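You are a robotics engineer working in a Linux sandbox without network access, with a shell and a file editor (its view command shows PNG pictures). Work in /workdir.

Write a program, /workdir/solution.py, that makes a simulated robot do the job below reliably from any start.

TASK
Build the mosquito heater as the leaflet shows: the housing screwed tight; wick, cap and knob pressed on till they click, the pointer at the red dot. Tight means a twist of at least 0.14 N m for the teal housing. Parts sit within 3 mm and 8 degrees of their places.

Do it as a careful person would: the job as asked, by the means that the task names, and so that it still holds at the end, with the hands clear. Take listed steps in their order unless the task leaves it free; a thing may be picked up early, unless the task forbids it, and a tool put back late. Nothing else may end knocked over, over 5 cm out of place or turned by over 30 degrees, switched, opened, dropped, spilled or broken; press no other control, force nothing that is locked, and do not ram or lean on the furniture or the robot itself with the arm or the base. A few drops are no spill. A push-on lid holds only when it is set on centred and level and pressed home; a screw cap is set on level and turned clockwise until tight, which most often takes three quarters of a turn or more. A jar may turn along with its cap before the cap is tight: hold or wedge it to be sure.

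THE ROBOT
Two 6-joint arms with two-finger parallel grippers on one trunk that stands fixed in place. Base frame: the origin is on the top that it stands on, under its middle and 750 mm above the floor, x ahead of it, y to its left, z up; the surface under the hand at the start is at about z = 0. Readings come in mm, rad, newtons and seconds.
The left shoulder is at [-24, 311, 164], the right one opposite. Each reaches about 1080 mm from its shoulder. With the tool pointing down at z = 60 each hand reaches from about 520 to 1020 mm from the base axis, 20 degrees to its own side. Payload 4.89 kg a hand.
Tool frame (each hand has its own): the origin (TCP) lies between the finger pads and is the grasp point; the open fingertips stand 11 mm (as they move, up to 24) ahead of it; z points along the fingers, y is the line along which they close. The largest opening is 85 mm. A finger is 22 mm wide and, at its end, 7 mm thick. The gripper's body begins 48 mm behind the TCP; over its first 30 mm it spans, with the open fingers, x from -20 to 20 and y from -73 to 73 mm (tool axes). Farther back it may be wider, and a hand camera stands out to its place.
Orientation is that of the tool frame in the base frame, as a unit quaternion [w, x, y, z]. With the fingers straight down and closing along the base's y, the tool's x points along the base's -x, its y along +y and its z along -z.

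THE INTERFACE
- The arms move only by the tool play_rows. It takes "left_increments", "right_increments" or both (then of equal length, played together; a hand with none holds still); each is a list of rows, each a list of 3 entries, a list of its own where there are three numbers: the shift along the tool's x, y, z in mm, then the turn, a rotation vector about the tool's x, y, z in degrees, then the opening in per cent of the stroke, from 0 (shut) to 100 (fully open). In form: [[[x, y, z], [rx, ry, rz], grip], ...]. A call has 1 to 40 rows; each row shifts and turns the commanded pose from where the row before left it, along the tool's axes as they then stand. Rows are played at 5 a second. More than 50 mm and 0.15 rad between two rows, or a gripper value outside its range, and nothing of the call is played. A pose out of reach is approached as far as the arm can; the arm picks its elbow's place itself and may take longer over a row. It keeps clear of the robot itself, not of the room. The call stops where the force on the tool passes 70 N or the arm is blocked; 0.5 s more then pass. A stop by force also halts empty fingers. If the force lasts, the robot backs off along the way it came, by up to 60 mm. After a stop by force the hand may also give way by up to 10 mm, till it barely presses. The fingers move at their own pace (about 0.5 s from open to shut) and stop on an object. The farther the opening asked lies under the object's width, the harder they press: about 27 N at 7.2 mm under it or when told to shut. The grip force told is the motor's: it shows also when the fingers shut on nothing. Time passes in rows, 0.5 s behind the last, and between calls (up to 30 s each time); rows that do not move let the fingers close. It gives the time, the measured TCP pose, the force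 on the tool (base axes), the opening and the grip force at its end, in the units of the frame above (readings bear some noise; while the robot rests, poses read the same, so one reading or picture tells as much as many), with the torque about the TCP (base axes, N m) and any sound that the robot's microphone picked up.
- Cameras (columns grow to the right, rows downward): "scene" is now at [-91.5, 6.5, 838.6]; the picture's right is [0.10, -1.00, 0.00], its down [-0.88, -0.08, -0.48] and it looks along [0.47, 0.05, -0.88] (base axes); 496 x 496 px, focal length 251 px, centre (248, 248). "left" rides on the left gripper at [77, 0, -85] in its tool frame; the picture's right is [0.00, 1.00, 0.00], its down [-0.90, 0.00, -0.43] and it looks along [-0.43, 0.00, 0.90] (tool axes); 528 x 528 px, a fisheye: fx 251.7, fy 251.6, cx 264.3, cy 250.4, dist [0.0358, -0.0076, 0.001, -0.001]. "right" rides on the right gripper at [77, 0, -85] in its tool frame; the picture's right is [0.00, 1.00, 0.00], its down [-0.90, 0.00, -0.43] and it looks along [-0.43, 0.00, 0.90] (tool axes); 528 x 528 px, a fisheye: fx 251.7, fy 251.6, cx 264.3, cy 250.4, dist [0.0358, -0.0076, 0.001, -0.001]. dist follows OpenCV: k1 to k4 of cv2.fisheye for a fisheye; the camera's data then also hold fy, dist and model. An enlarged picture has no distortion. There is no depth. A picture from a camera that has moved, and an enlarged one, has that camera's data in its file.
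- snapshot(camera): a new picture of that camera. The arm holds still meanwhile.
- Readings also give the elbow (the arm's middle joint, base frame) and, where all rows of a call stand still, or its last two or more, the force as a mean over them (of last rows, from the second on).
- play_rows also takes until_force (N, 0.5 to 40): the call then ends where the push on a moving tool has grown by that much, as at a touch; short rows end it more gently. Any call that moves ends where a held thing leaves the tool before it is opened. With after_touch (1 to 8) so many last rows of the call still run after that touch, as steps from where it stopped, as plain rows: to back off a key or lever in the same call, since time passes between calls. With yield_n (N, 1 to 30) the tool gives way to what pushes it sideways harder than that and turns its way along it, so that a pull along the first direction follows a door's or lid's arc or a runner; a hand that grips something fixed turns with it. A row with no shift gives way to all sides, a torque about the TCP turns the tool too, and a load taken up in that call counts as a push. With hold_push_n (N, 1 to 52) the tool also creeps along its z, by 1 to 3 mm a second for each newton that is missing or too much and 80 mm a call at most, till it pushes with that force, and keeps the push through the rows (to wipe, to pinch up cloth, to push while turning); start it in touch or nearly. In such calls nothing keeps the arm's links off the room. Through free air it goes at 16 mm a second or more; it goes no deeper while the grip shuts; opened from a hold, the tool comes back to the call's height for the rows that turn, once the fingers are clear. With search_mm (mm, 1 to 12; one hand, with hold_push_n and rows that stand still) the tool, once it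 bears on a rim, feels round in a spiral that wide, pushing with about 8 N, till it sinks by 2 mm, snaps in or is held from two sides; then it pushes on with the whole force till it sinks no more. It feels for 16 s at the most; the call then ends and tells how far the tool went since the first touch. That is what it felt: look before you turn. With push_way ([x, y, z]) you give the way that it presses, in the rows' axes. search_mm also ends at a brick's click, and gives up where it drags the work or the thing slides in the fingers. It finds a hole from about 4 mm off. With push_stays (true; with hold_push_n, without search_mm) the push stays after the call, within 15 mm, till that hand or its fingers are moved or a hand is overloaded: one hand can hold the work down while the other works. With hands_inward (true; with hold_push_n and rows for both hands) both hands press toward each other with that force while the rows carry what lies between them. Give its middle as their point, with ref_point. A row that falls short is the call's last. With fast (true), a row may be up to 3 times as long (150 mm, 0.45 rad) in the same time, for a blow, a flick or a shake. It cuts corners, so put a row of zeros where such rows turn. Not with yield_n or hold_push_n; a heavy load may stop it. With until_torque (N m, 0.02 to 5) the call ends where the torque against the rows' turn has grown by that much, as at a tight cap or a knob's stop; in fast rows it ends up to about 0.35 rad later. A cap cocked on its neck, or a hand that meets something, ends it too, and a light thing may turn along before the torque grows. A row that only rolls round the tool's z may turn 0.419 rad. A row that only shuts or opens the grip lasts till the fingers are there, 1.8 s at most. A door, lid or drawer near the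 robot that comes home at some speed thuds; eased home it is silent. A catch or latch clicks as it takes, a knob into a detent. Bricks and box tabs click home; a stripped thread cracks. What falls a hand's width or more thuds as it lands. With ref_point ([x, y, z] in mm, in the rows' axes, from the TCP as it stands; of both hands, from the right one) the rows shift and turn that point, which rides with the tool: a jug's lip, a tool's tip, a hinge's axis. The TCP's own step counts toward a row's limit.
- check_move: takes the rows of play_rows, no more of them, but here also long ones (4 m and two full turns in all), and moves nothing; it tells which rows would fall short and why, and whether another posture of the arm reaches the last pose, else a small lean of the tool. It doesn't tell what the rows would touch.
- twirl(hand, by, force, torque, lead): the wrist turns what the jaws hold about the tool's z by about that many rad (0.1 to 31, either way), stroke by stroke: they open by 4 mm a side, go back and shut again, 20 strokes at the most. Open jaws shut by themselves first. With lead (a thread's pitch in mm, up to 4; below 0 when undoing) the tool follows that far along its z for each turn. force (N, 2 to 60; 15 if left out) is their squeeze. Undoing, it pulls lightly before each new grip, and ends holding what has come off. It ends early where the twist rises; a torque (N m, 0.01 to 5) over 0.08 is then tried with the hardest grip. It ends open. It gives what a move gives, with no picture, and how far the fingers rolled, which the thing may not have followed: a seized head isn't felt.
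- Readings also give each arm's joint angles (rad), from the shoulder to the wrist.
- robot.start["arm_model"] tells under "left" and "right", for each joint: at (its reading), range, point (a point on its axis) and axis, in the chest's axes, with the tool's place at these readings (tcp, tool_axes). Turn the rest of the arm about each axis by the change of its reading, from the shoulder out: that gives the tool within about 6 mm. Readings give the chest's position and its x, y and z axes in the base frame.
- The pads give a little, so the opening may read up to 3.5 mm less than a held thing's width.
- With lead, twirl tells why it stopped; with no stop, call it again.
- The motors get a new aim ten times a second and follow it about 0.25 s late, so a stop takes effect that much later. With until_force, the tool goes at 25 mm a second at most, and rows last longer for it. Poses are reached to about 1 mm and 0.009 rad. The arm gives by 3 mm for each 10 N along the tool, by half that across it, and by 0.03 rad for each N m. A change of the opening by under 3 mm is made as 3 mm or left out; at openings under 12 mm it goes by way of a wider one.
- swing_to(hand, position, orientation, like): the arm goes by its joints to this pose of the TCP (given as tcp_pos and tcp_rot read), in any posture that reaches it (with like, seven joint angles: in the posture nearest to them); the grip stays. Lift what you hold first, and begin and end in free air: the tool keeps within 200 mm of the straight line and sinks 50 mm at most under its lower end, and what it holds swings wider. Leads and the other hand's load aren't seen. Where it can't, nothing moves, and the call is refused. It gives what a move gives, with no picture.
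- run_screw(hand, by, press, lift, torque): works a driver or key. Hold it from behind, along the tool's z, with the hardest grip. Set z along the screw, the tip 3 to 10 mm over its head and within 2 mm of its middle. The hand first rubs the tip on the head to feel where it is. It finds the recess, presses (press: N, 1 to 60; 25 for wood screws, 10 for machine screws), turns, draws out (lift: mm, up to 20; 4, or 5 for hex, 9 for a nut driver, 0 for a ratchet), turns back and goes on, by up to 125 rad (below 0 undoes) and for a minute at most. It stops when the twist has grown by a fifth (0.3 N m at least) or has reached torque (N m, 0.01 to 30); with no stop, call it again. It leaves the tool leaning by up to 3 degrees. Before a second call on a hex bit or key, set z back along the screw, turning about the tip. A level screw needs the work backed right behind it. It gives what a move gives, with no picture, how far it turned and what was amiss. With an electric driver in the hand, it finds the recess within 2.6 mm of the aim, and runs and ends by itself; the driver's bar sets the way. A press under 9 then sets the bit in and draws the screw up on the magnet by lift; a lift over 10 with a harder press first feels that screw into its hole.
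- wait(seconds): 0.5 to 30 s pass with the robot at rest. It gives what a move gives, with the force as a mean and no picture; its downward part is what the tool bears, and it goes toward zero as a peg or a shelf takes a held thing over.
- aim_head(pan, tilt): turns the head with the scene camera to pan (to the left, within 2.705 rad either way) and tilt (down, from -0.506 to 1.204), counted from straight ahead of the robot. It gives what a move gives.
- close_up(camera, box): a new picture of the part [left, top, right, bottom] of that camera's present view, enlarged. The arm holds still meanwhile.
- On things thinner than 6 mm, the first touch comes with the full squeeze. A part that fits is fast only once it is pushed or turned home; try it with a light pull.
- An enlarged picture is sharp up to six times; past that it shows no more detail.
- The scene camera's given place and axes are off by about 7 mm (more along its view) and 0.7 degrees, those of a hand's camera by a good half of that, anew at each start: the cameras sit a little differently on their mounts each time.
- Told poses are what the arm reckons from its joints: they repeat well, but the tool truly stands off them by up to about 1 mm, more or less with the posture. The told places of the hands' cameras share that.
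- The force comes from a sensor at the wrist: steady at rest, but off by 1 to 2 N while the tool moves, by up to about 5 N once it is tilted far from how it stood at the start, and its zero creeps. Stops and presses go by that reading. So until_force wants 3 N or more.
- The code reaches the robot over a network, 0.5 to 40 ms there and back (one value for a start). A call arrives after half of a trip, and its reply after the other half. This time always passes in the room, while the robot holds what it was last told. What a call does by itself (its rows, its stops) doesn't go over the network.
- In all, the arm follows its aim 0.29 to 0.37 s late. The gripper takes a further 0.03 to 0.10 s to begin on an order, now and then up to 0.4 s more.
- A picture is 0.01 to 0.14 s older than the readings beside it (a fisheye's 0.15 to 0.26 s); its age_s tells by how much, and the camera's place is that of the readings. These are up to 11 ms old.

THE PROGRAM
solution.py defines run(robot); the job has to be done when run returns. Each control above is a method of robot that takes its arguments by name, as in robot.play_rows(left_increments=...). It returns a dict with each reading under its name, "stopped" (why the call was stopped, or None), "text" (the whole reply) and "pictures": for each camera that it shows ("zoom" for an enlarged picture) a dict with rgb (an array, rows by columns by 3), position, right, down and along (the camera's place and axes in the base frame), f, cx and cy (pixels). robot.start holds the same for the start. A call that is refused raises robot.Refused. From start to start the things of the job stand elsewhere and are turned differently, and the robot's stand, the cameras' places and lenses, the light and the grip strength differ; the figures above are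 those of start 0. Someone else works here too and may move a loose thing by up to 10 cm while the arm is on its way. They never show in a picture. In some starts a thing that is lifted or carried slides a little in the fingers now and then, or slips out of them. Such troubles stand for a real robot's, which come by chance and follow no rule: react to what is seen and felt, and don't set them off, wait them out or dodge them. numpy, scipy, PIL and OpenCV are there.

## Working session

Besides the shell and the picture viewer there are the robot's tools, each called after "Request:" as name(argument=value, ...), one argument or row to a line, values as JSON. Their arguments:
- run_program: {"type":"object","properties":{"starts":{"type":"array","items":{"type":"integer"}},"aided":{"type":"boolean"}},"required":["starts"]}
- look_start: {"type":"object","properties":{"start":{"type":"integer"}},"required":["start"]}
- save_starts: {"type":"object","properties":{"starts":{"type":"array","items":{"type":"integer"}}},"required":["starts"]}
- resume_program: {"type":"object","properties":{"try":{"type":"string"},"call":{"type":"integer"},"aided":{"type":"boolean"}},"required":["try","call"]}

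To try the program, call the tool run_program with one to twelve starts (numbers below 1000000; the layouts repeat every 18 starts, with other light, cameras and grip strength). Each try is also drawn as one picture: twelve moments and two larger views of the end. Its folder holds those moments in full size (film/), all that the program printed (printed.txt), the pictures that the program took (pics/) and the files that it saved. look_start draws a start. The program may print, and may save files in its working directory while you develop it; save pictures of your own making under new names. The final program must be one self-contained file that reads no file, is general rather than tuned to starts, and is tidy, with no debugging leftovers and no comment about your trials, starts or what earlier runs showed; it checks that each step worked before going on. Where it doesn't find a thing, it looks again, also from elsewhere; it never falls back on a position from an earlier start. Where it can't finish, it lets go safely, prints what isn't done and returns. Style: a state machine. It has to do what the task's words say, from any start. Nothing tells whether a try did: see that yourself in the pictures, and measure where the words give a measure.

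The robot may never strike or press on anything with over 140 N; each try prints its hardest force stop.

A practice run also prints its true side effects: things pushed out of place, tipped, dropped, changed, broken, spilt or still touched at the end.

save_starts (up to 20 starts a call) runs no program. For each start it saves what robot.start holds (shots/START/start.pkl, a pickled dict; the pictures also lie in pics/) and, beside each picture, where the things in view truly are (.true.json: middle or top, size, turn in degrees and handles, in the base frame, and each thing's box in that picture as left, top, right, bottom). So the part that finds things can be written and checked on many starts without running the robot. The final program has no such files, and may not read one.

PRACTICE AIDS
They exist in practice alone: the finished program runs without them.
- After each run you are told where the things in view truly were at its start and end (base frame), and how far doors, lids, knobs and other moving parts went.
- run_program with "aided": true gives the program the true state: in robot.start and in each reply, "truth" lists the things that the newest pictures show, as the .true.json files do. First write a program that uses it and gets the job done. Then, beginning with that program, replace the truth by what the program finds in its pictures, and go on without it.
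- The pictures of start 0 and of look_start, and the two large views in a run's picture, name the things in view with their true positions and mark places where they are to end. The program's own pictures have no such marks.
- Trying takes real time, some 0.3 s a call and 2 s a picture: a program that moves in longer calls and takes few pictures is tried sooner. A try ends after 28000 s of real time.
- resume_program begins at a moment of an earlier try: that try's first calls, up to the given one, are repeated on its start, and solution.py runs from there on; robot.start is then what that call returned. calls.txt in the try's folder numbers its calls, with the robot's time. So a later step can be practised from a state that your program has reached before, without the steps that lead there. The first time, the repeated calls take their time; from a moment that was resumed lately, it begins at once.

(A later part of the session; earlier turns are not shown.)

Request:
run_program(
  starts=[2,10,12,13,14,15,16,17,0,1,3,4],
  aided=true,
)

```text
start 2: the program crashed; ended at 136 s after 74 calls; force stops 0; side effects: mh refill is still touched; picture: runs/031_start2/film.png
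truly, at the start (base frame, mm): heater foot middle [137.0, 17.0, 19.0], turned -96.0 degrees; yellow refill middle [34.0, 227.0, 33.0], turned -92.0 degrees; heat shield middle [42.0, -251.0, 14.0], turned -90.0 degrees; teal housing middle [109.0, 210.0, 42.0], turned -92.0 degrees; vented cap middle [117.0, -185.0, 20.0], turned -90.0 degrees; timer knob middle [117.0, -260.0, 13.0], turned -20.0 degrees; laundry tray middle [560.0, -10.0, 20.0], turned -90.0 degrees; red t-shirt middle [552.0, 140.0, 23.0], its own corners (two of the hem, then the upper outer ends) [[636.0, 108.0, 7.0], [553.0, 95.0, 26.0], [521.0, 187.0, 6.0], [629.0, 24.0, 6.0]], the middle of its top edge [461.0, 146.0, 8.0], 25% lying open; yellow long-sleeved t-shirt middle [565.0, -156.0, 24.0], its own corners (two of the hem, then the upper outer ends) [[627.0, -116.0, 9.0], [631.0, -157.0, 6.0], [601.0, -235.0, 8.0], [488.0, -148.0, 6.0]], the middle of its top edge [589.0, -239.0, 6.0], 18% lying open; heater leaflet middle [310.0, -10.0, 133.0], turned -90.0 degrees; folded teal t-shirt middle [305.0, -598.0, 31.0], turned -89.0 degrees; folded teal t-shirt middle [313.0, -593.0, 10.0], turned -91.0 degrees
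truly, at the end (base frame, mm): heater foot middle [149.0, 0.0, 19.0], turned -96.0 degrees; yellow refill middle [344.0, -349.0, 177.0], turned -17.0 degrees; clay heating ring middle [42.0, -99.0, 10.0], turned 178.0 degrees; heat shield middle [42.0, -251.0, 14.0], turned -90.0 degrees; wick middle [32.0, 152.0, 48.0], turned -92.0 degrees; teal housing middle [109.0, 213.0, 42.0], turned -91.0 degrees; vented cap middle [117.0, -185.0, 20.0], turned -90.0 degrees; timer knob middle [117.0, -260.0, 13.0], turned -20.0 degrees; folded teal t-shirt middle [305.0, -598.0, 31.0], turned -89.0 degrees; folded teal t-shirt middle [313.0, -593.0, 10.0], turned -91.0 degrees; yellow long-sleeved t-shirt middle [565.0, -156.0, 24.0], its own corners (two of the hem, then the upper outer ends) [[627.0, -116.0, 9.0], [631.0, -157.0, 6.0], [601.0, -235.0, 8.0], [488.0, -148.0, 6.0]], the middle of its top edge [589.0, -239.0, 6.0], 18% lying open; heater parts tray middle [82.0, -216.0, 6.0], turned -90.0 degrees; heater leaflet middle [310.0, -10.0, 133.0], turned -90.0 degrees; laundry tray middle [560.0, -10.0, 20.0], turned -90.0 degrees
refill, carry: it is no longer between the fingers
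refill, set_down: there is no room to set it down
Traceback (most recent call last):
  File "solution.py", line 1999, in run
    _run(robot)
    ~~~~^^^^^^^
  File "solution.py", line 1988, in run
    else: Job(Logged(robot)).run()
          ~~~~~~~~~~~~~~~~~~~~~~^^
  File "solution.py", line 1295, in run
    state = getattr(self, state.name.lower())()
  File "solution.py", line 1961, in g
    STATES[j.robot.n] = pickle.dumps(dict(state=name.upper(), cur=j.arm.name, job={k: getattr(j, k) for k in ('held', 'target', 'setbacks', 'room_made', 'sure')},
                        ~~~~~~~~~~~~^^^^^^^^^^^^^^^^^^^^^^^^^^^^^^^^^^^^^^^^^^^^^^^^^^^^^^^^^^^^^^^^^^^^^^^^^^^^^^^^^^^^^^^^^^^^^^^^^^^^^^^^^^^^^^^^^^^^^^^^^^^^^^
_pickle.PicklingError: Can't pickle <class '<run_path>.Post'>: import of module '<run_path>' failed

start 10: the program crashed; ended at 642 s after 310 calls; force stops 0; side effects: none; picture: runs/031_start10/film.png
truly, at the start (base frame, mm): heater foot middle [136.0, -11.0, 19.0], turned -90.0 degrees; yellow refill middle [61.0, 242.0, 33.0], turned -100.0 degrees; clay heating ring middle [111.0, -109.0, 8.0], turned 88.0 degrees; teal housing middle [132.0, 215.0, 42.0], turned -100.0 degrees; vented cap middle [125.0, -180.0, 20.0], turned -90.0 degrees; timer knob middle [125.0, -255.0, 13.0], turned -20.0 degrees; yellow long-sleeved t-shirt middle [565.0, -156.0, 24.0], its own corners (two of the hem, then the upper outer ends) [[627.0, -116.0, 9.0], [631.0, -156.0, 6.0], [601.0, -235.0, 8.0], [488.0, -148.0, 6.0]], the middle of its top edge [589.0, -238.0, 6.0], 18% lying open; red t-shirt middle [552.0, 140.0, 23.0], its own corners (two of the hem, then the upper outer ends) [[636.0, 108.0, 7.0], [553.0, 95.0, 26.0], [521.0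, 188.0, 6.0], [629.0, 24.0, 6.0]], the middle of its top edge [461.0, 146.0, 8.0], 25% lying open; laundry tray middle [560.0, -10.0, 20.0], turned -90.0 degrees; heater leaflet middle [311.0, -8.0, 133.0], turned -90.0 degrees; folded teal t-shirt middle [305.0, -598.0, 31.0], turned -89.0 degrees; folded teal t-shirt middle [314.0, -593.0, 10.0], turned -91.0 degrees
truly, at the end (base frame, mm): heater foot middle [136.0, -11.0, 19.0], turned -90.0 degrees; yellow refill middle [136.0, 23.0, 52.0], turned -53.0 degrees; clay heating ring middle [111.0, -109.0, 8.0], turned 88.0 degrees; heat shield middle [50.0, -245.0, 14.0], turned -90.0 degrees; wick middle [343.0, 355.0, 7.0], turned -103.0 degrees; teal housing middle [132.0, 215.0, 42.0], turned -100.0 degrees; vented cap middle [125.0, -180.0, 20.0], turned -90.0 degrees; timer knob middle [125.0, -255.0, 13.0], turned -20.0 degrees; red t-shirt middle [552.0, 140.0, 23.0], its own corners (two of the hem, then the upper outer ends) [[636.0, 108.0, 7.0], [553.0, 95.0, 26.0], [521.0, 188.0, 6.0], [629.0, 24.0, 6.0]], the middle of its top edge [461.0, 146.0, 8.0], 25% lying open; refill tray middle [94.0, 201.0, 27.0], turned -100.0 degrees; heater leaflet middle [311.0, -8.0, 133.0], turned -90.0 degrees; laundry tray middle [560.0, -10.0, 20.0], turned -90.0 degrees
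wick, carry: it is no longer between the fingers
wick, insert: it can't be made out between the fingers
wick, push: it doesn't sit on its place
Traceback (most recent call last):
  File "solution.py", line 1999, in run
    _run(robot)
    ~~~~^^^^^^^
  File "solution.py", line 1988, in run
    else: Job(Logged(robot)).run()
          ~~~~~~~~~~~~~~~~~~~~~~^^
  File "solution.py", line 1295, in run
    state = getattr(self, state.name.lower())()
  File "solution.py", line 1961, in g
    STATES[j.robot.n] = pickle.dumps(dict(state=name.upper(), cur=j.arm.name, job={k: getattr(j, k) for k in ('held', 'target', 'setbacks', 'room_made', 'sure')},
                        ~~~~~~~~~~~~^^^^^^^^^^^^^^^^^^^^^^^^^^^^^^^^^^^^^^^^^^^^^^^^^^^^^^^^^^^^^^^^^^^^^^^^^^^^^^^^^^^^^^^^^^^^^^^^^^^^^^^^^^^^^^^^^^^^^^^^^^^^^^
_pickle.PicklingError: Can't pickle <class '<run_path>.Post'>: import of module '<run_path>' failed

start 12: the program ran to its end; ended at 602 s after 340 calls; force stops 0; side effects: none; picture: runs/031_start12/film.png
truly, at the start (base frame, mm): heater foot middle [121.0, 15.0, 19.0], turned -90.0 degrees; yellow refill middle [28.0, 221.0, 33.0], turned -89.0 degrees; heat shield middle [54.0, -223.0, 14.0], turned -95.0 degrees; teal housing middle [103.0, 206.0, 42.0], turned -89.0 degrees; vented cap middle [135.0, -165.0, 20.0], turned -95.0 degrees; timer knob middle [128.0, -239.0, 13.0], turned -25.0 degrees; laundry tray middle [560.0, -10.0, 20.0], turned -90.0 degrees; red t-shirt middle [552.0, 140.0, 23.0], its own corners (two of the hem, then the upper outer ends) [[636.0, 108.0, 7.0], [553.0, 95.0, 26.0], [521.0, 187.0, 6.0], [629.0, 24.0, 6.0]], the middle of its top edge [461.0, 146.0, 8.0], 25% lying open; yellow long-sleeved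 t-shirt middle [565.0, -156.0, 24.0], its own corners (two of the hem, then the upper outer ends) [[627.0, -116.0, 9.0], [631.0, -157.0, 6.0], [601.0, -235.0, 8.0], [488.0, -148.0, 6.0]], the middle of its top edge [589.0, -239.0, 6.0], 18% lying open; heater leaflet middle [310.0, -10.0, 133.0], turned -90.0 degrees; folded teal t-shirt middle [305.0, -598.0, 31.0], turned -89.0 degrees; folded teal t-shirt middle [313.0, -593.0, 10.0], turned -91.0 degrees
truly, at the end (base frame, mm): heater foot middle [116.0, 19.0, 19.0], turned -94.0 degrees; teal housing middle [118.0, 53.0, 62.0], turned -93.0 degrees; vented cap middle [118.0, 53.0, 110.0], turned -50.0 degrees; timer knob middle [113.0, -21.0, 32.0], turned -94.0 degrees; heater leaflet middle [310.0, -10.0, 133.0], turned -90.0 degrees; heater parts tray middle [97.0, -192.0, 6.0], turned -95.0 degrees; refill tray middle [69.0, 186.0, 27.0], turned -89.0 degrees
wick, carry: it is no longer between the fingers
knob, carry: it is no longer between the fingers
The heater is built.

start 13: the program crashed; ended at 202 s after 111 calls; force stops 0; side effects: none; picture: runs/031_start13/film.png
truly, at the start (base frame, mm): heater foot middle [102.0, 1.0, 19.0], turned -85.0 degrees; yellow refill middle [7.0, 233.0, 33.0], turned -91.0 degrees; clay heating ring middle [33.0, -186.0, 13.0], turned -87.0 degrees; heat shield middle [37.0, -261.0, 14.0], turned -87.0 degrees; teal housing middle [81.0, 216.0, 42.0], turned -91.0 degrees; vented cap middle [108.0, -192.0, 20.0], turned -87.0 degrees; timer knob middle [112.0, -267.0, 13.0], turned -17.0 degrees; heater leaflet middle [310.0, -10.0, 133.0], turned -90.0 degrees; yellow long-sleeved t-shirt middle [565.0, -156.0, 24.0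], its own corners (two of the hem, then the upper outer ends) [[627.0, -116.0, 9.0], [631.0, -156.0, 6.0], [601.0, -235.0, 8.0], [488.0, -148.0, 6.0]], the middle of its top edge [589.0, -238.0, 6.0], 18% lying open; folded teal t-shirt middle [305.0, -598.0, 31.0], turned -89.0 degrees; laundry tray middle [560.0, -10.0, 20.0], turned -90.0 degrees; folded teal t-shirt middle [314.0, -593.0, 10.0], turned -91.0 degrees; red t-shirt middle [552.0, 140.0, 23.0], its own corners (two of the hem, then the upper outer ends) [[636.0, 108.0, 7.0], [553.0, 95.0, 26.0], [521.0, 188.0, 6.0], [629.0, 24.0, 6.0]], the middle of its top edge [461.0, 146.0, 8.0], 25% lying open
truly, at the end (base frame, mm): heater foot middle [134.0, 17.0, 19.0], turned -85.0 degrees; yellow refill middle [132.0, 50.0, 52.0], turned -62.0 degrees; clay heating ring middle [33.0, -186.0, 13.0], turned -87.0 degrees; heat shield middle [37.0, -261.0, 14.0], turned -87.0 degrees; wick middle [344.0, -350.0, 7.0], turned -129.0 degrees; teal housing middle [81.0, 216.0, 42.0], turned -91.0 degrees; vented cap middle [108.0, -192.0, 20.0], turned -87.0 degrees; timer knob middle [112.0, -267.0, 13.0], turned -17.0 degrees; folded teal t-shirt middle [314.0, -593.0, 10.0], turned -91.0 degrees; folded teal t-shirt middle [305.0, -598.0, 31.0], turned -89.0 degrees; yellow long-sleeved t-shirt middle [565.0, -156.0, 24.0], its own corners (two of the hem, then the upper outer ends) [[627.0, -116.0, 9.0], [631.0, -156.0, 6.0], [601.0, -235.0, 8.0], [488.0, -148.0, 6.0]], the middle of its top edge [589.0, -238.0, 6.0], 18% lying open; heater parts tray middle [75.0, -224.0, 6.0], turned -87.0 degrees; heater leaflet middle [310.0, -10.0, 133.0], turned -90.0 degrees; laundry tray middle [560.0, -10.0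, 20.0], turned -90.0 degrees
wick, carry: it is no longer between the fingers
Traceback (most recent call last):
  File "solution.py", line 1999, in run
    _run(robot)
    ~~~~^^^^^^^
  File "solution.py", line 1988, in run
    else: Job(Logged(robot)).run()
          ~~~~~~~~~~~~~~~~~~~~~~^^
  File "solution.py", line 1295, in run
    state = getattr(self, state.name.lower())()
  File "solution.py", line 1961, in g
    STATES[j.robot.n] = pickle.dumps(dict(state=name.upper(), cur=j.arm.name, job={k: getattr(j, k) for k in ('held', 'target', 'setbacks', 'room_made', 'sure')},
                        ~~~~~~~~~~~~^^^^^^^^^^^^^^^^^^^^^^^^^^^^^^^^^^^^^^^^^^^^^^^^^^^^^^^^^^^^^^^^^^^^^^^^^^^^^^^^^^^^^^^^^^^^^^^^^^^^^^^^^^^^^^^^^^^^^^^^^^^^^^
_pickle.PicklingError: Can't pickle <class '<run_path>.Post'>: import of module '<run_path>' failed

start 14: the program crashed; ended at 364 s after 202 calls; force stops 0; side effects: none; picture: runs/031_start14/film.png
truly, at the start (base frame, mm): heater foot middle [139.0, 17.0, 19.0], turned -94.0 degrees; yellow refill middle [57.0, 263.0, 33.0], turned -93.0 degrees; clay heating ring middle [0.0, -170.0, 13.0], turned -92.0 degrees; heat shield middle [-3.0, -245.0, 14.0], turned -92.0 degrees; teal housing middle [131.0, 244.0, 42.0], turned -93.0 degrees; vented cap middle [75.0, -184.0, 20.0], turned -92.0 degrees; timer knob middle [72.0, -259.0, 13.0], turned -22.0 degrees; red t-shirt middle [552.0, 140.0, 23.0], its own corners (two of the hem, then the upper outer ends) [[636.0, 108.0, 7.0], [553.0, 95.0, 26.0], [521.0, 188.0, 6.0], [629.0, 24.0, 6.0]], the middle of its top edge [461.0, 146.0, 8.0], 25% lying open; laundry tray middle [560.0, -10.0, 20.0], turned -90.0 degrees; yellow long-sleeved t-shirt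 middle [565.0, -156.0, 24.0], its own corners (two of the hem, then the upper outer ends) [[627.0, -116.0, 9.0], [631.0, -156.0, 6.0], [601.0, -235.0, 8.0], [488.0, -148.0, 6.0]], the middle of its top edge [589.0, -238.0, 6.0], 18% lying open; heater leaflet middle [309.0, -10.0, 133.0], turned -90.0 degrees; folded teal t-shirt middle [305.0, -598.0, 31.0], turned -89.0 degrees; folded teal t-shirt middle [314.0, -593.0, 10.0], turned -91.0 degrees
truly, at the end (base frame, mm): heater foot middle [134.0, 18.0, 19.0], turned -103.0 degrees; clay heating ring middle [346.0, -351.0, 10.0], turned -136.0 degrees; heat shield middle [-3.0, -245.0, 14.0], turned -92.0 degrees; teal housing middle [142.0, 52.0, 62.0], turned -102.0 degrees; vented cap middle [75.0, -184.0, 20.0], turned -92.0 degrees; timer knob middle [72.0, -259.0, 13.0], turned -22.0 degrees; folded teal t-shirt middle [314.0, -593.0, 10.0], turned -91.0 degrees; folded teal t-shirt middle [305.0, -598.0, 31.0], turned -89.0 degrees; yellow long-sleeved t-shirt middle [565.0, -156.0, 24.0], its own corners (two of the hem, then the upper outer ends) [[627.0, -116.0, 9.0], [631.0, -156.0, 6.0], [601.0, -235.0, 8.0], [488.0, -148.0, 6.0]], the middle of its top edge [589.0, -238.0, 6.0], 18% lying open; heater parts tray middle [39.0, -212.0, 6.0], turned -92.0 degrees; heater leaflet middle [309.0, -10.0, 133.0], turned -90.0 degrees; laundry tray middle [560.0, -10.0, 20.0], turned -90.0 degrees
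refill, carry: it is no longer between the fingers
ring, carry: it is no longer between the fingers
Traceback (most recent call last):
  File "solution.py", line 1999, in run
    _run(robot)
    ~~~~^^^^^^^
  File "solution.py", line 1988, in run
    else: Job(Logged(robot)).run()
          ~~~~~~~~~~~~~~~~~~~~~~^^
  File "solution.py", line 1295, in run
    state = getattr(self, state.name.lower())()
  File "solution.py", line 1961, in g
    STATES[j.robot.n] = pickle.dumps(dict(state=name.upper(), cur=j.arm.name, job={k: getattr(j, k) for k in ('held', 'target', 'setbacks', 'room_made', 'sure')},
                        ~~~~~~~~~~~~^^^^^^^^^^^^^^^^^^^^^^^^^^^^^^^^^^^^^^^^^^^^^^^^^^^^^^^^^^^^^^^^^^^^^^^^^^^^^^^^^^^^^^^^^^^^^^^^^^^^^^^^^^^^^^^^^^^^^^^^^^^^^^
_pickle.PicklingError: Can't pickle <class '<run_path>.Post'>: import of module '<run_path>' failed

start 15: the program ran to its end; ended at 2132 s after 977 calls; force stops 0; side effects: none; picture: runs/031_start15/film.png
truly, at the start (base frame, mm): heater foot middle [142.0, -22.0, 19.0], turned -91.0 degrees; yellow refill middle [12.0, 227.0, 33.0], turned -96.0 degrees; clay heating ring middle [13.0, -197.0, 13.0], turned -87.0 degrees; heat shield middle [18.0, -272.0, 14.0], turned -87.0 degrees; wick middle [4.0, 153.0, 48.0], turned -96.0 degrees; teal housing middle [85.0, 204.0, 42.0], turned -96.0 degrees; vented cap middle [89.0, -203.0, 20.0], turned -87.0 degrees; timer knob middle [93.0, -278.0, 13.0], turned -17.0 degrees; heater leaflet middle [310.0, -10.0, 133.0], turned -90.0 degrees; laundry tray middle [560.0, -10.0, 20.0], turned -90.0 degrees; yellow long-sleeved t-shirt middle [565.0, -156.0, 24.0], its own corners (two of the hem, then the upper outer ends) [[627.0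, -116.0, 9.0], [631.0, -156.0, 6.0], [601.0, -235.0, 8.0], [488.0, -148.0, 6.0]], the middle of its top edge [589.0, -238.0, 6.0], 18% lying open; folded teal t-shirt middle [305.0, -598.0, 31.0], turned -89.0 degrees; folded teal t-shirt middle [314.0, -593.0, 10.0], turned -91.0 degrees; red t-shirt middle [552.0, 140.0, 23.0], its own corners (two of the hem, then the upper outer ends) [[636.0, 108.0, 7.0], [553.0, 95.0, 26.0], [521.0, 188.0, 6.0], [629.0, 24.0, 6.0]], the middle of its top edge [461.0, 146.0, 8.0], 25% lying open
truly, at the end (base frame, mm): heater foot middle [114.0, -30.0, 19.0], turned -91.0 degrees; yellow refill middle [115.0, 4.0, 52.0], turned -67.0 degrees; clay heating ring middle [13.0, -197.0, 13.0], turned -87.0 degrees; heat shield middle [18.0, -272.0, 14.0], turned -87.0 degrees; wick middle [37.0, 26.0, 7.0], turned 109.0 degrees; teal housing middle [85.0, 204.0, 42.0], turned -96.0 degrees; vented cap middle [89.0, -203.0, 20.0], turned -87.0 degrees; timer knob middle [93.0, -278.0, 13.0], turned -17.0 degrees; heater leaflet middle [310.0, -10.0, 133.0], turned -90.0 degrees; refill tray middle [48.0, 188.0, 27.0], turned -96.0 degrees; heater parts tray middle [56.0, -235.0, 6.0], turned -87.0 degrees
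wick, carry: it is no longer between the fingers
wick, find: it is not to be seen
wick, approach: it is not where it was seen
Not done: wick, housing, ring, shield, cap, knob.

start 16: the program ran to its end; ended at 612 s after 341 calls; force stops 0; side effects: none; picture: runs/031_start16/film.png
truly, at the start (base frame, mm): heater foot middle [106.0, -18.0, 19.0], turned -90.0 degrees; yellow refill middle [68.0, 207.0, 33.0], turned -90.0 degrees; clay heating ring middle [13.0, -202.0, 13.0], turned -87.0 degrees; heat shield middle [17.0, -277.0, 14.0], turned -87.0 degrees; teal housing middle [143.0, 193.0, 42.0], turned -90.0 degrees; vented cap middle [88.0, -208.0, 20.0], turned -87.0 degrees; timer knob middle [92.0, -283.0, 13.0], turned -17.0 degrees; laundry tray middle [560.0, -10.0, 20.0], turned -90.0 degrees; yellow long-sleeved t-shirt middle [565.0, -156.0, 24.0], its own corners (two of the hem, then the upper outer ends) [[627.0, -116.0, 9.0], [631.0, -156.0, 6.0], [601.0, -235.0, 8.0], [488.0, -148.0, 6.0]], the middle of its top edge [589.0, -238.0, 6.0], 18% lying open; red t-shirt middle [552.0, 140.0, 23.0], its own corners (two of the hem, then the upper outer ends) [[636.0, 108.0, 7.0], [553.0, 95.0, 26.0], [521.0, 188.0, 6.0], [629.0, 24.0, 6.0]], the middle of its top edge [461.0, 146.0, 8.0], 25% lying open; heater leaflet middle [310.0, -10.0, 133.0], turned -90.0 degrees; folded teal t-shirt middle [305.0, -598.0, 31.0], turned -89.0 degrees; folded teal t-shirt middle [314.0, -593.0, 10.0], turned -91.0 degrees
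truly, at the end (base frame, mm): heater foot middle [137.0, -17.0, 19.0], turned -91.0 degrees; teal housing middle [137.0, 17.0, 62.0], turned -90.0 degrees; vented cap middle [137.0, 17.0, 110.0], turned -132.0 degrees; timer knob middle [136.0, -57.0, 32.0], turned -91.0 degrees; heater leaflet middle [310.0, -10.0, 133.0], turned -90.0 degrees; heater parts tray middle [55.0, -240.0, 6.0], turned -87.0 degrees; refill tray middle [108.0, 173.0, 27.0], turned -90.0 degrees
refill, carry: it is no longer between the fingers
shield, carry: it is no longer between the fingers
The heater is built.

start 17: the program crashed; ended at 499 s after 243 calls; force stops 0; side effects: none; picture: runs/031_start17/film.png
truly, at the start (base frame, mm): heater foot middle [120.0, -37.0, 19.0], turned -89.0 degrees; yellow refill middle [37.0, 207.0, 33.0], turned -91.0 degrees; heat shield middle [39.0, -243.0, 14.0], turned -92.0 degrees; wick middle [35.0, 132.0, 48.0], turned -91.0 degrees; teal housing middle [111.0, 191.0, 42.0], turned -91.0 degrees; vented cap middle [116.0, -180.0, 20.0], turned -92.0 degrees; timer knob middle [113.0, -255.0, 13.0], turned -22.0 degrees; folded teal t-shirt middle [305.0, -598.0, 31.0], turned -89.0 degrees; folded teal t-shirt middle [314.0, -593.0, 10.0], turned -91.0 degrees; heater leaflet middle [310.0, -10.0, 133.0], turned -90.0 degrees; laundry tray middle [560.0, -10.0, 20.0], turned -90.0 degrees; yellow long-sleeved t-shirt middle [565.0, -156.0, 24.0], its own corners (two of the hem, then the upper outer ends) [[627.0, -116.0, 9.0], [631.0, -156.0, 6.0], [601.0, -235.0, 8.0], [488.0, -148.0, 6.0]], the middle of its top edge [589.0, -238.0, 6.0], 18% lying open; red t-shirt middle [552.0, 140.0, 23.0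], its own corners (two of the hem, then the upper outer ends) [[636.0, 108.0, 7.0], [553.0, 95.0, 26.0], [521.0, 188.0, 6.0], [629.0, 24.0, 6.0]], the middle of its top edge [461.0, 146.0, 8.0], 25% lying open
truly, at the end (base frame, mm): heater foot middle [136.0, -37.0, 19.0], turned -89.0 degrees; yellow refill middle [136.0, -3.0, 52.0], turned -61.0 degrees; heat shield middle [39.0, -243.0, 14.0], turned -92.0 degrees; wick middle [345.0, -351.0, 7.0], turned 46.0 degrees; teal housing middle [111.0, 191.0, 42.0], turned -91.0 degrees; vented cap middle [116.0, -180.0, 20.0], turned -92.0 degrees; timer knob middle [113.0, -255.0, 13.0], turned -22.0 degrees; folded teal t-shirt middle [314.0, -593.0, 10.0], turned -91.0 degrees; folded teal t-shirt middle [305.0, -598.0, 31.0], turned -89.0 degrees; yellow long-sleeved t-shirt middle [565.0, -156.0, 24.0], its own corners (two of the hem, then the upper outer ends) [[627.0, -116.0, 9.0], [631.0, -156.0, 6.0], [601.0, -235.0, 8.0], [488.0, -148.0, 6.0]], the middle of its top edge [589.0, -238.0, 6.0], 18% lying open; heater parts tray middle [80.0, -209.0, 6.0], turned -92.0 degrees; heater leaflet middle [310.0, -10.0, 133.0], turned -90.0 degrees; laundry tray middle [560.0, -10.0, 20.0], turned -90.0 degrees
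wick, carry: it is no longer between the fingers
wick, approach: it is not where it was seen
Traceback (most recent call last):
  File "solution.py", line 1999, in run
    _run(robot)
    ~~~~^^^^^^^
  File "solution.py", line 1988, in run
    else: Job(Logged(robot)).run()
          ~~~~~~~~~~~~~~~~~~~~~~^^
  File "solution.py", line 1295, in run
    state = getattr(self, state.name.lower())()
  File "solution.py", line 1961, in g
    STATES[j.robot.n] = pickle.dumps(dict(state=name.upper(), cur=j.arm.name, job={k: getattr(j, k) for k in ('held', 'target', 'setbacks', 'room_made', 'sure')},
                        ~~~~~~~~~~~~^^^^^^^^^^^^^^^^^^^^^^^^^^^^^^^^^^^^^^^^^^^^^^^^^^^^^^^^^^^^^^^^^^^^^^^^^^^^^^^^^^^^^^^^^^^^^^^^^^^^^^^^^^^^^^^^^^^^^^^^^^^^^^
_pickle.PicklingError: Can't pickle <class '<run_path>.Post'>: import of module '<run_path>' failed

start 0: the program crashed; ended at 195 s after 104 calls; force stops 0; side effects: none; picture: runs/031_start0/film.png
truly, at the start (base frame, mm): heater foot middle [118.0, -28.0, 19.0], turned -90.0 degrees; yellow refill middle [17.0, 225.0, 33.0], turned -92.0 degrees; clay heating ring middle [37.0, -183.0, 13.0], turned -91.0 degrees; heat shield middle [40.0, -240.0, 14.0], turned -176.0 degrees; teal housing middle [91.0, 207.0, 42.0], turned -92.0 degrees; vented cap middle [111.0, -194.0, 20.0], turned -91.0 degrees; timer knob middle [110.0, -269.0, 13.0], turned -21.0 degrees; folded teal t-shirt middle [305.0, -598.0, 31.0], turned -89.0 degrees; heater leaflet middle [310.0, -10.0, 133.0], turned -90.0 degrees; folded teal t-shirt middle [314.0, -593.0, 10.0], turned -91.0 degrees; yellow long-sleeved t-shirt middle [565.0, -156.0, 24.0], its own corners (two of the hem, then the upper outer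 ends) [[627.0, -116.0, 9.0], [631.0, -156.0, 6.0], [601.0, -235.0, 8.0], [488.0, -148.0, 6.0]], the middle of its top edge [589.0, -238.0, 6.0], 18% lying open; laundry tray middle [560.0, -10.0, 20.0], turned -90.0 degrees; red t-shirt middle [552.0, 140.0, 23.0], its own corners (two of the hem, then the upper outer ends) [[636.0, 108.0, 7.0], [553.0, 95.0, 26.0], [521.0, 188.0, 6.0], [629.0, 24.0, 6.0]], the middle of its top edge [461.0, 146.0, 8.0], 25% lying open
truly, at the end (base frame, mm): heater foot middle [138.0, -28.0, 19.0], turned -90.0 degrees; yellow refill middle [138.0, 6.0, 52.0], turned -62.0 degrees; clay heating ring middle [37.0, -183.0, 13.0], turned -91.0 degrees; heat shield middle [40.0, -240.0, 14.0], turned -176.0 degrees; wick middle [346.0, -350.0, 7.0], turned -135.0 degrees; teal housing middle [91.0, 207.0, 42.0], turned -92.0 degrees; vented cap middle [111.0, -194.0, 20.0], turned -91.0 degrees; timer knob middle [110.0, -269.0, 13.0], turned -21.0 degrees; folded teal t-shirt middle [314.0, -593.0, 10.0], turned -91.0 degrees; folded teal t-shirt middle [305.0, -598.0, 31.0], turned -89.0 degrees; yellow long-sleeved t-shirt middle [565.0, -156.0, 24.0], its own corners (two of the hem, then the upper outer ends) [[627.0, -116.0, 9.0], [631.0, -156.0, 6.0], [601.0, -235.0, 8.0], [488.0, -148.0, 6.0]], the middle of its top edge [589.0, -238.0, 6.0], 18% lying open; heater parts tray middle [76.0, -223.0, 6.0], turned -91.0 degrees; heater leaflet middle [310.0, -10.0, 133.0], turned -90.0 degrees; laundry tray middle [560.0, -10.0, 20.0], turned -90.0 degrees
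wick, carry: it is no longer between the fingers
Traceback (most recent call last):
  File "solution.py", line 1999, in run
    _run(robot)
    ~~~~^^^^^^^
  File "solution.py", line 1988, in run
    else: Job(Logged(robot)).run()
          ~~~~~~~~~~~~~~~~~~~~~~^^
  File "solution.py", line 1295, in run
    state = getattr(self, state.name.lower())()
  File "solution.py", line 1961, in g
    STATES[j.robot.n] = pickle.dumps(dict(state=name.upper(), cur=j.arm.name, job={k: getattr(j, k) for k in ('held', 'target', 'setbacks', 'room_made', 'sure')},
                        ~~~~~~~~~~~~^^^^^^^^^^^^^^^^^^^^^^^^^^^^^^^^^^^^^^^^^^^^^^^^^^^^^^^^^^^^^^^^^^^^^^^^^^^^^^^^^^^^^^^^^^^^^^^^^^^^^^^^^^^^^^^^^^^^^^^^^^^^^^
_pickle.PicklingError: Can't pickle <class '<run_path>.Post'>: import of module '<run_path>' failed

start 1: the program ran to its end; ended at 585 s after 321 calls; force stops 0; side effects: none; picture: runs/031_start1/film.png
truly, at the start (base frame, mm): heater foot middle [130.0, 13.0, 19.0], turned -96.0 degrees; yellow refill middle [30.0, 251.0, 33.0], turned -104.0 degrees; clay heating ring middle [37.0, -157.0, 13.0], turned -93.0 degrees; heat shield middle [33.0, -232.0, 14.0], turned -93.0 degrees; teal housing middle [99.0, 218.0, 42.0], turned -104.0 degrees; vented cap middle [111.0, -171.0, 20.0], turned -93.0 degrees; timer knob middle [108.0, -246.0, 13.0], turned -23.0 degrees; laundry tray middle [560.0, -10.0, 20.0], turned -90.0 degrees; red t-shirt middle [552.0, 140.0, 23.0], its own corners (two of the hem, then the upper outer ends) [[636.0, 108.0, 7.0], [553.0, 95.0, 26.0], [521.0, 188.0, 6.0], [629.0, 24.0, 6.0]], the middle of its top edge [461.0, 146.0, 8.0], 25% lying open; yellow long-sleeved t-shirt middle [565.0,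 -156.0, 24.0], its own corners (two of the hem, then the upper outer ends) [[627.0, -116.0, 9.0], [631.0, -156.0, 6.0], [601.0, -235.0, 8.0], [488.0, -148.0, 6.0]], the middle of its top edge [589.0, -238.0, 6.0], 18% lying open; heater leaflet middle [310.0, -10.0, 133.0], turned -90.0 degrees; folded teal t-shirt middle [305.0, -598.0, 31.0], turned -89.0 degrees; folded teal t-shirt middle [314.0, -593.0, 10.0], turned -91.0 degrees; heater parts tray middle [75.0, -199.0, 6.0], turned -93.0 degrees
truly, at the end (base frame, mm): heater foot middle [127.0, 16.0, 19.0], turned -102.0 degrees; teal housing middle [134.0, 49.0, 62.0], turned -110.0 degrees; vented cap middle [134.0, 49.0, 110.0], turned -48.0 degrees; timer knob middle [119.0, -23.0, 32.0], turned -102.0 degrees; heater leaflet middle [310.0, -10.0, 133.0], turned -90.0 degrees; heater parts tray middle [75.0, -199.0, 6.0], turned -93.0 degrees; refill tray middle [60.0, 207.0, 27.0], turned -104.0 degrees
refill, carry: it is no longer between the fingers
knob, carry: it is no longer between the fingers
The heater is built.

start 3: the program ran to its end; ended at 408 s after 191 calls; force stops 0; side effects: none; picture: runs/031_start3/film.png
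truly, at the start (base frame, mm): heater foot middle [98.0, -36.0, 19.0], turned -95.0 degrees; yellow refill middle [9.0, 215.0, 33.0], turned -97.0 degrees; clay heating ring middle [56.0, -192.0, 13.0], turned -89.0 degrees; heat shield middle [58.0, -267.0, 14.0], turned -89.0 degrees; teal housing middle [82.0, 191.0, 42.0], turned -97.0 degrees; vented cap middle [131.0, -200.0, 20.0], turned -89.0 degrees; timer knob middle [133.0, -275.0, 13.0], turned -19.0 degrees; heater leaflet middle [310.0, -10.0, 133.0], turned -90.0 degrees; laundry tray middle [560.0, -10.0, 20.0], turned -90.0 degrees; yellow long-sleeved t-shirt middle [565.0, -156.0, 24.0], its own corners (two of the hem, then the upper outer ends) [[627.0, -116.0, 9.0], [631.0, -156.0, 6.0], [601.0, -235.0, 8.0], [488.0, -148.0, 6.0]], the middle of its top edge [589.0, -238.0, 6.0], 18% lying open; red t-shirt middle [552.0, 140.0, 23.0], its own corners (two of the hem, then the upper outer ends) [[636.0, 108.0, 7.0], [553.0, 95.0, 26.0], [521.0, 188.0, 6.0], [629.0, 24.0, 6.0]], the middle of its top edge [461.0, 146.0, 8.0], 25% lying open; folded teal t-shirt middle [305.0, -598.0, 31.0], turned -89.0 degrees; folded teal t-shirt middle [314.0, -593.0, 10.0], turned -91.0 degrees
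truly, at the end (base frame, mm): heater foot middle [134.0, -36.0, 19.0], turned -95.0 degrees; yellow refill middle [137.0, -2.0, 52.0], turned -112.0 degrees; clay heating ring middle [56.0, -192.0, 13.0], turned -89.0 degrees; heat shield middle [58.0, -267.0, 14.0], turned -89.0 degrees; wick middle [55.0, 32.0, 7.0], turned -117.0 degrees; teal housing middle [82.0, 191.0, 42.0], turned -97.0 degrees; vented cap middle [131.0, -200.0, 20.0], turned -89.0 degrees; timer knob middle [133.0, -275.0, 13.0], turned -19.0 degrees; heater leaflet middle [310.0, -10.0, 133.0], turned -90.0 degrees; refill tray middle [44.0, 175.0, 27.0], turned -97.0 degrees; heater parts tray middle [97.0, -231.0, 6.0], turned -89.0 degrees
wick, carry: it is no longer between the fingers
Not done: wick, housing, ring, shield, cap, knob.

start 4: the program crashed; ended at 493 s after 275 calls; force stops 0; side effects: mh wick is still touched; picture: runs/031_start4/film.png
truly, at the start (base frame, mm): heater foot middle [109.0, -23.0, 19.0], turned -105.0 degrees; yellow refill middle [6.0, 256.0, 33.0], turned -95.0 degrees; clay heating ring middle [52.0, -181.0, 13.0], turned -88.0 degrees; teal housing middle [79.0, 234.0, 42.0], turned -95.0 degrees; vented cap middle [127.0, -189.0, 20.0], turned -88.0 degrees; timer knob middle [129.0, -264.0, 13.0], turned -18.0 degrees; heater leaflet middle [309.0, -1.0, 133.0], turned -90.0 degrees; yellow long-sleeved t-shirt middle [565.0, -156.0, 24.0], its own corners (two of the hem, then the upper outer ends) [[627.0, -116.0, 9.0], [631.0, -157.0, 6.0], [601.0, -235.0, 8.0], [488.0, -148.0, 6.0]], the middle of its top edge [589.0, -239.0, 6.0], 18% lying open; laundry tray middle [560.0, -10.0, 20.0], turned -90.0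 degrees; red t-shirt middle [552.0, 140.0, 23.0], its own corners (two of the hem, then the upper outer ends) [[636.0, 108.0, 7.0], [553.0, 95.0, 26.0], [521.0, 187.0, 6.0], [629.0, 24.0, 6.0]], the middle of its top edge [461.0, 146.0, 8.0], 25% lying open
truly, at the end (base frame, mm): heater foot middle [129.0, -23.0, 19.0], turned -105.0 degrees; yellow refill middle [138.0, 10.0, 52.0], turned -69.0 degrees; clay heating ring middle [52.0, -181.0, 13.0], turned -88.0 degrees; heat shield middle [54.0, -256.0, 14.0], turned -88.0 degrees; wick middle [346.0, -350.0, 146.0], turned 142.0 degrees; teal housing middle [79.0, 234.0, 42.0], turned -96.0 degrees; vented cap middle [127.0, -189.0, 20.0], turned -88.0 degrees; timer knob middle [129.0, -264.0, 13.0], turned -18.0 degrees; folded teal t-shirt middle [305.0, -598.0, 31.0], turned -89.0 degrees; folded teal t-shirt middle [313.0, -593.0, 10.0], turned -91.0 degrees; yellow long-sleeved t-shirt middle [565.0, -156.0, 24.0], its own corners (two of the hem, then the upper outer ends) [[627.0, -116.0, 9.0], [631.0, -157.0, 6.0], [601.0, -235.0, 8.0], [488.0, -148.0, 6.0]], the middle of its top edge [589.0, -239.0, 6.0], 18% lying open; heater parts tray middle [93.0, -220.0, 6.0], turned -88.0 degrees; heater leaflet middle [309.0, -1.0, 133.0], turned -90.0 degrees; laundry tray middle [560.0, -10.0, 20.0], turned -90.0 degrees
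wick, carry: it is no longer between the fingers
wick, insert: it doesn't go in
wick, insert: it doesn't go in
wick, set_down: there is no room to set it down
Traceback (most recent call last):
  File "solution.py", line 1999, in run
    _run(robot)
    ~~~~^^^^^^^
  File "solution.py", line 1988, in run
    else: Job(Logged(robot)).run()
          ~~~~~~~~~~~~~~~~~~~~~~^^
  File "solution.py", line 1295, in run
    state = getattr(self, state.name.lower())()
  File "solution.py", line 1961, in g
    STATES[j.robot.n] = pickle.dumps(dict(state=name.upper(), cur=j.arm.name, job={k: getattr(j, k) for k in ('held', 'target', 'setbacks', 'room_made', 'sure')},
                        ~~~~~~~~~~~~^^^^^^^^^^^^^^^^^^^^^^^^^^^^^^^^^^^^^^^^^^^^^^^^^^^^^^^^^^^^^^^^^^^^^^^^^^^^^^^^^^^^^^^^^^^^^^^^^^^^^^^^^^^^^^^^^^^^^^^^^^^^^^
_pickle.PicklingError: Can't pickle <class '<run_path>.Post'>: import of module '<run_path>' failed
```

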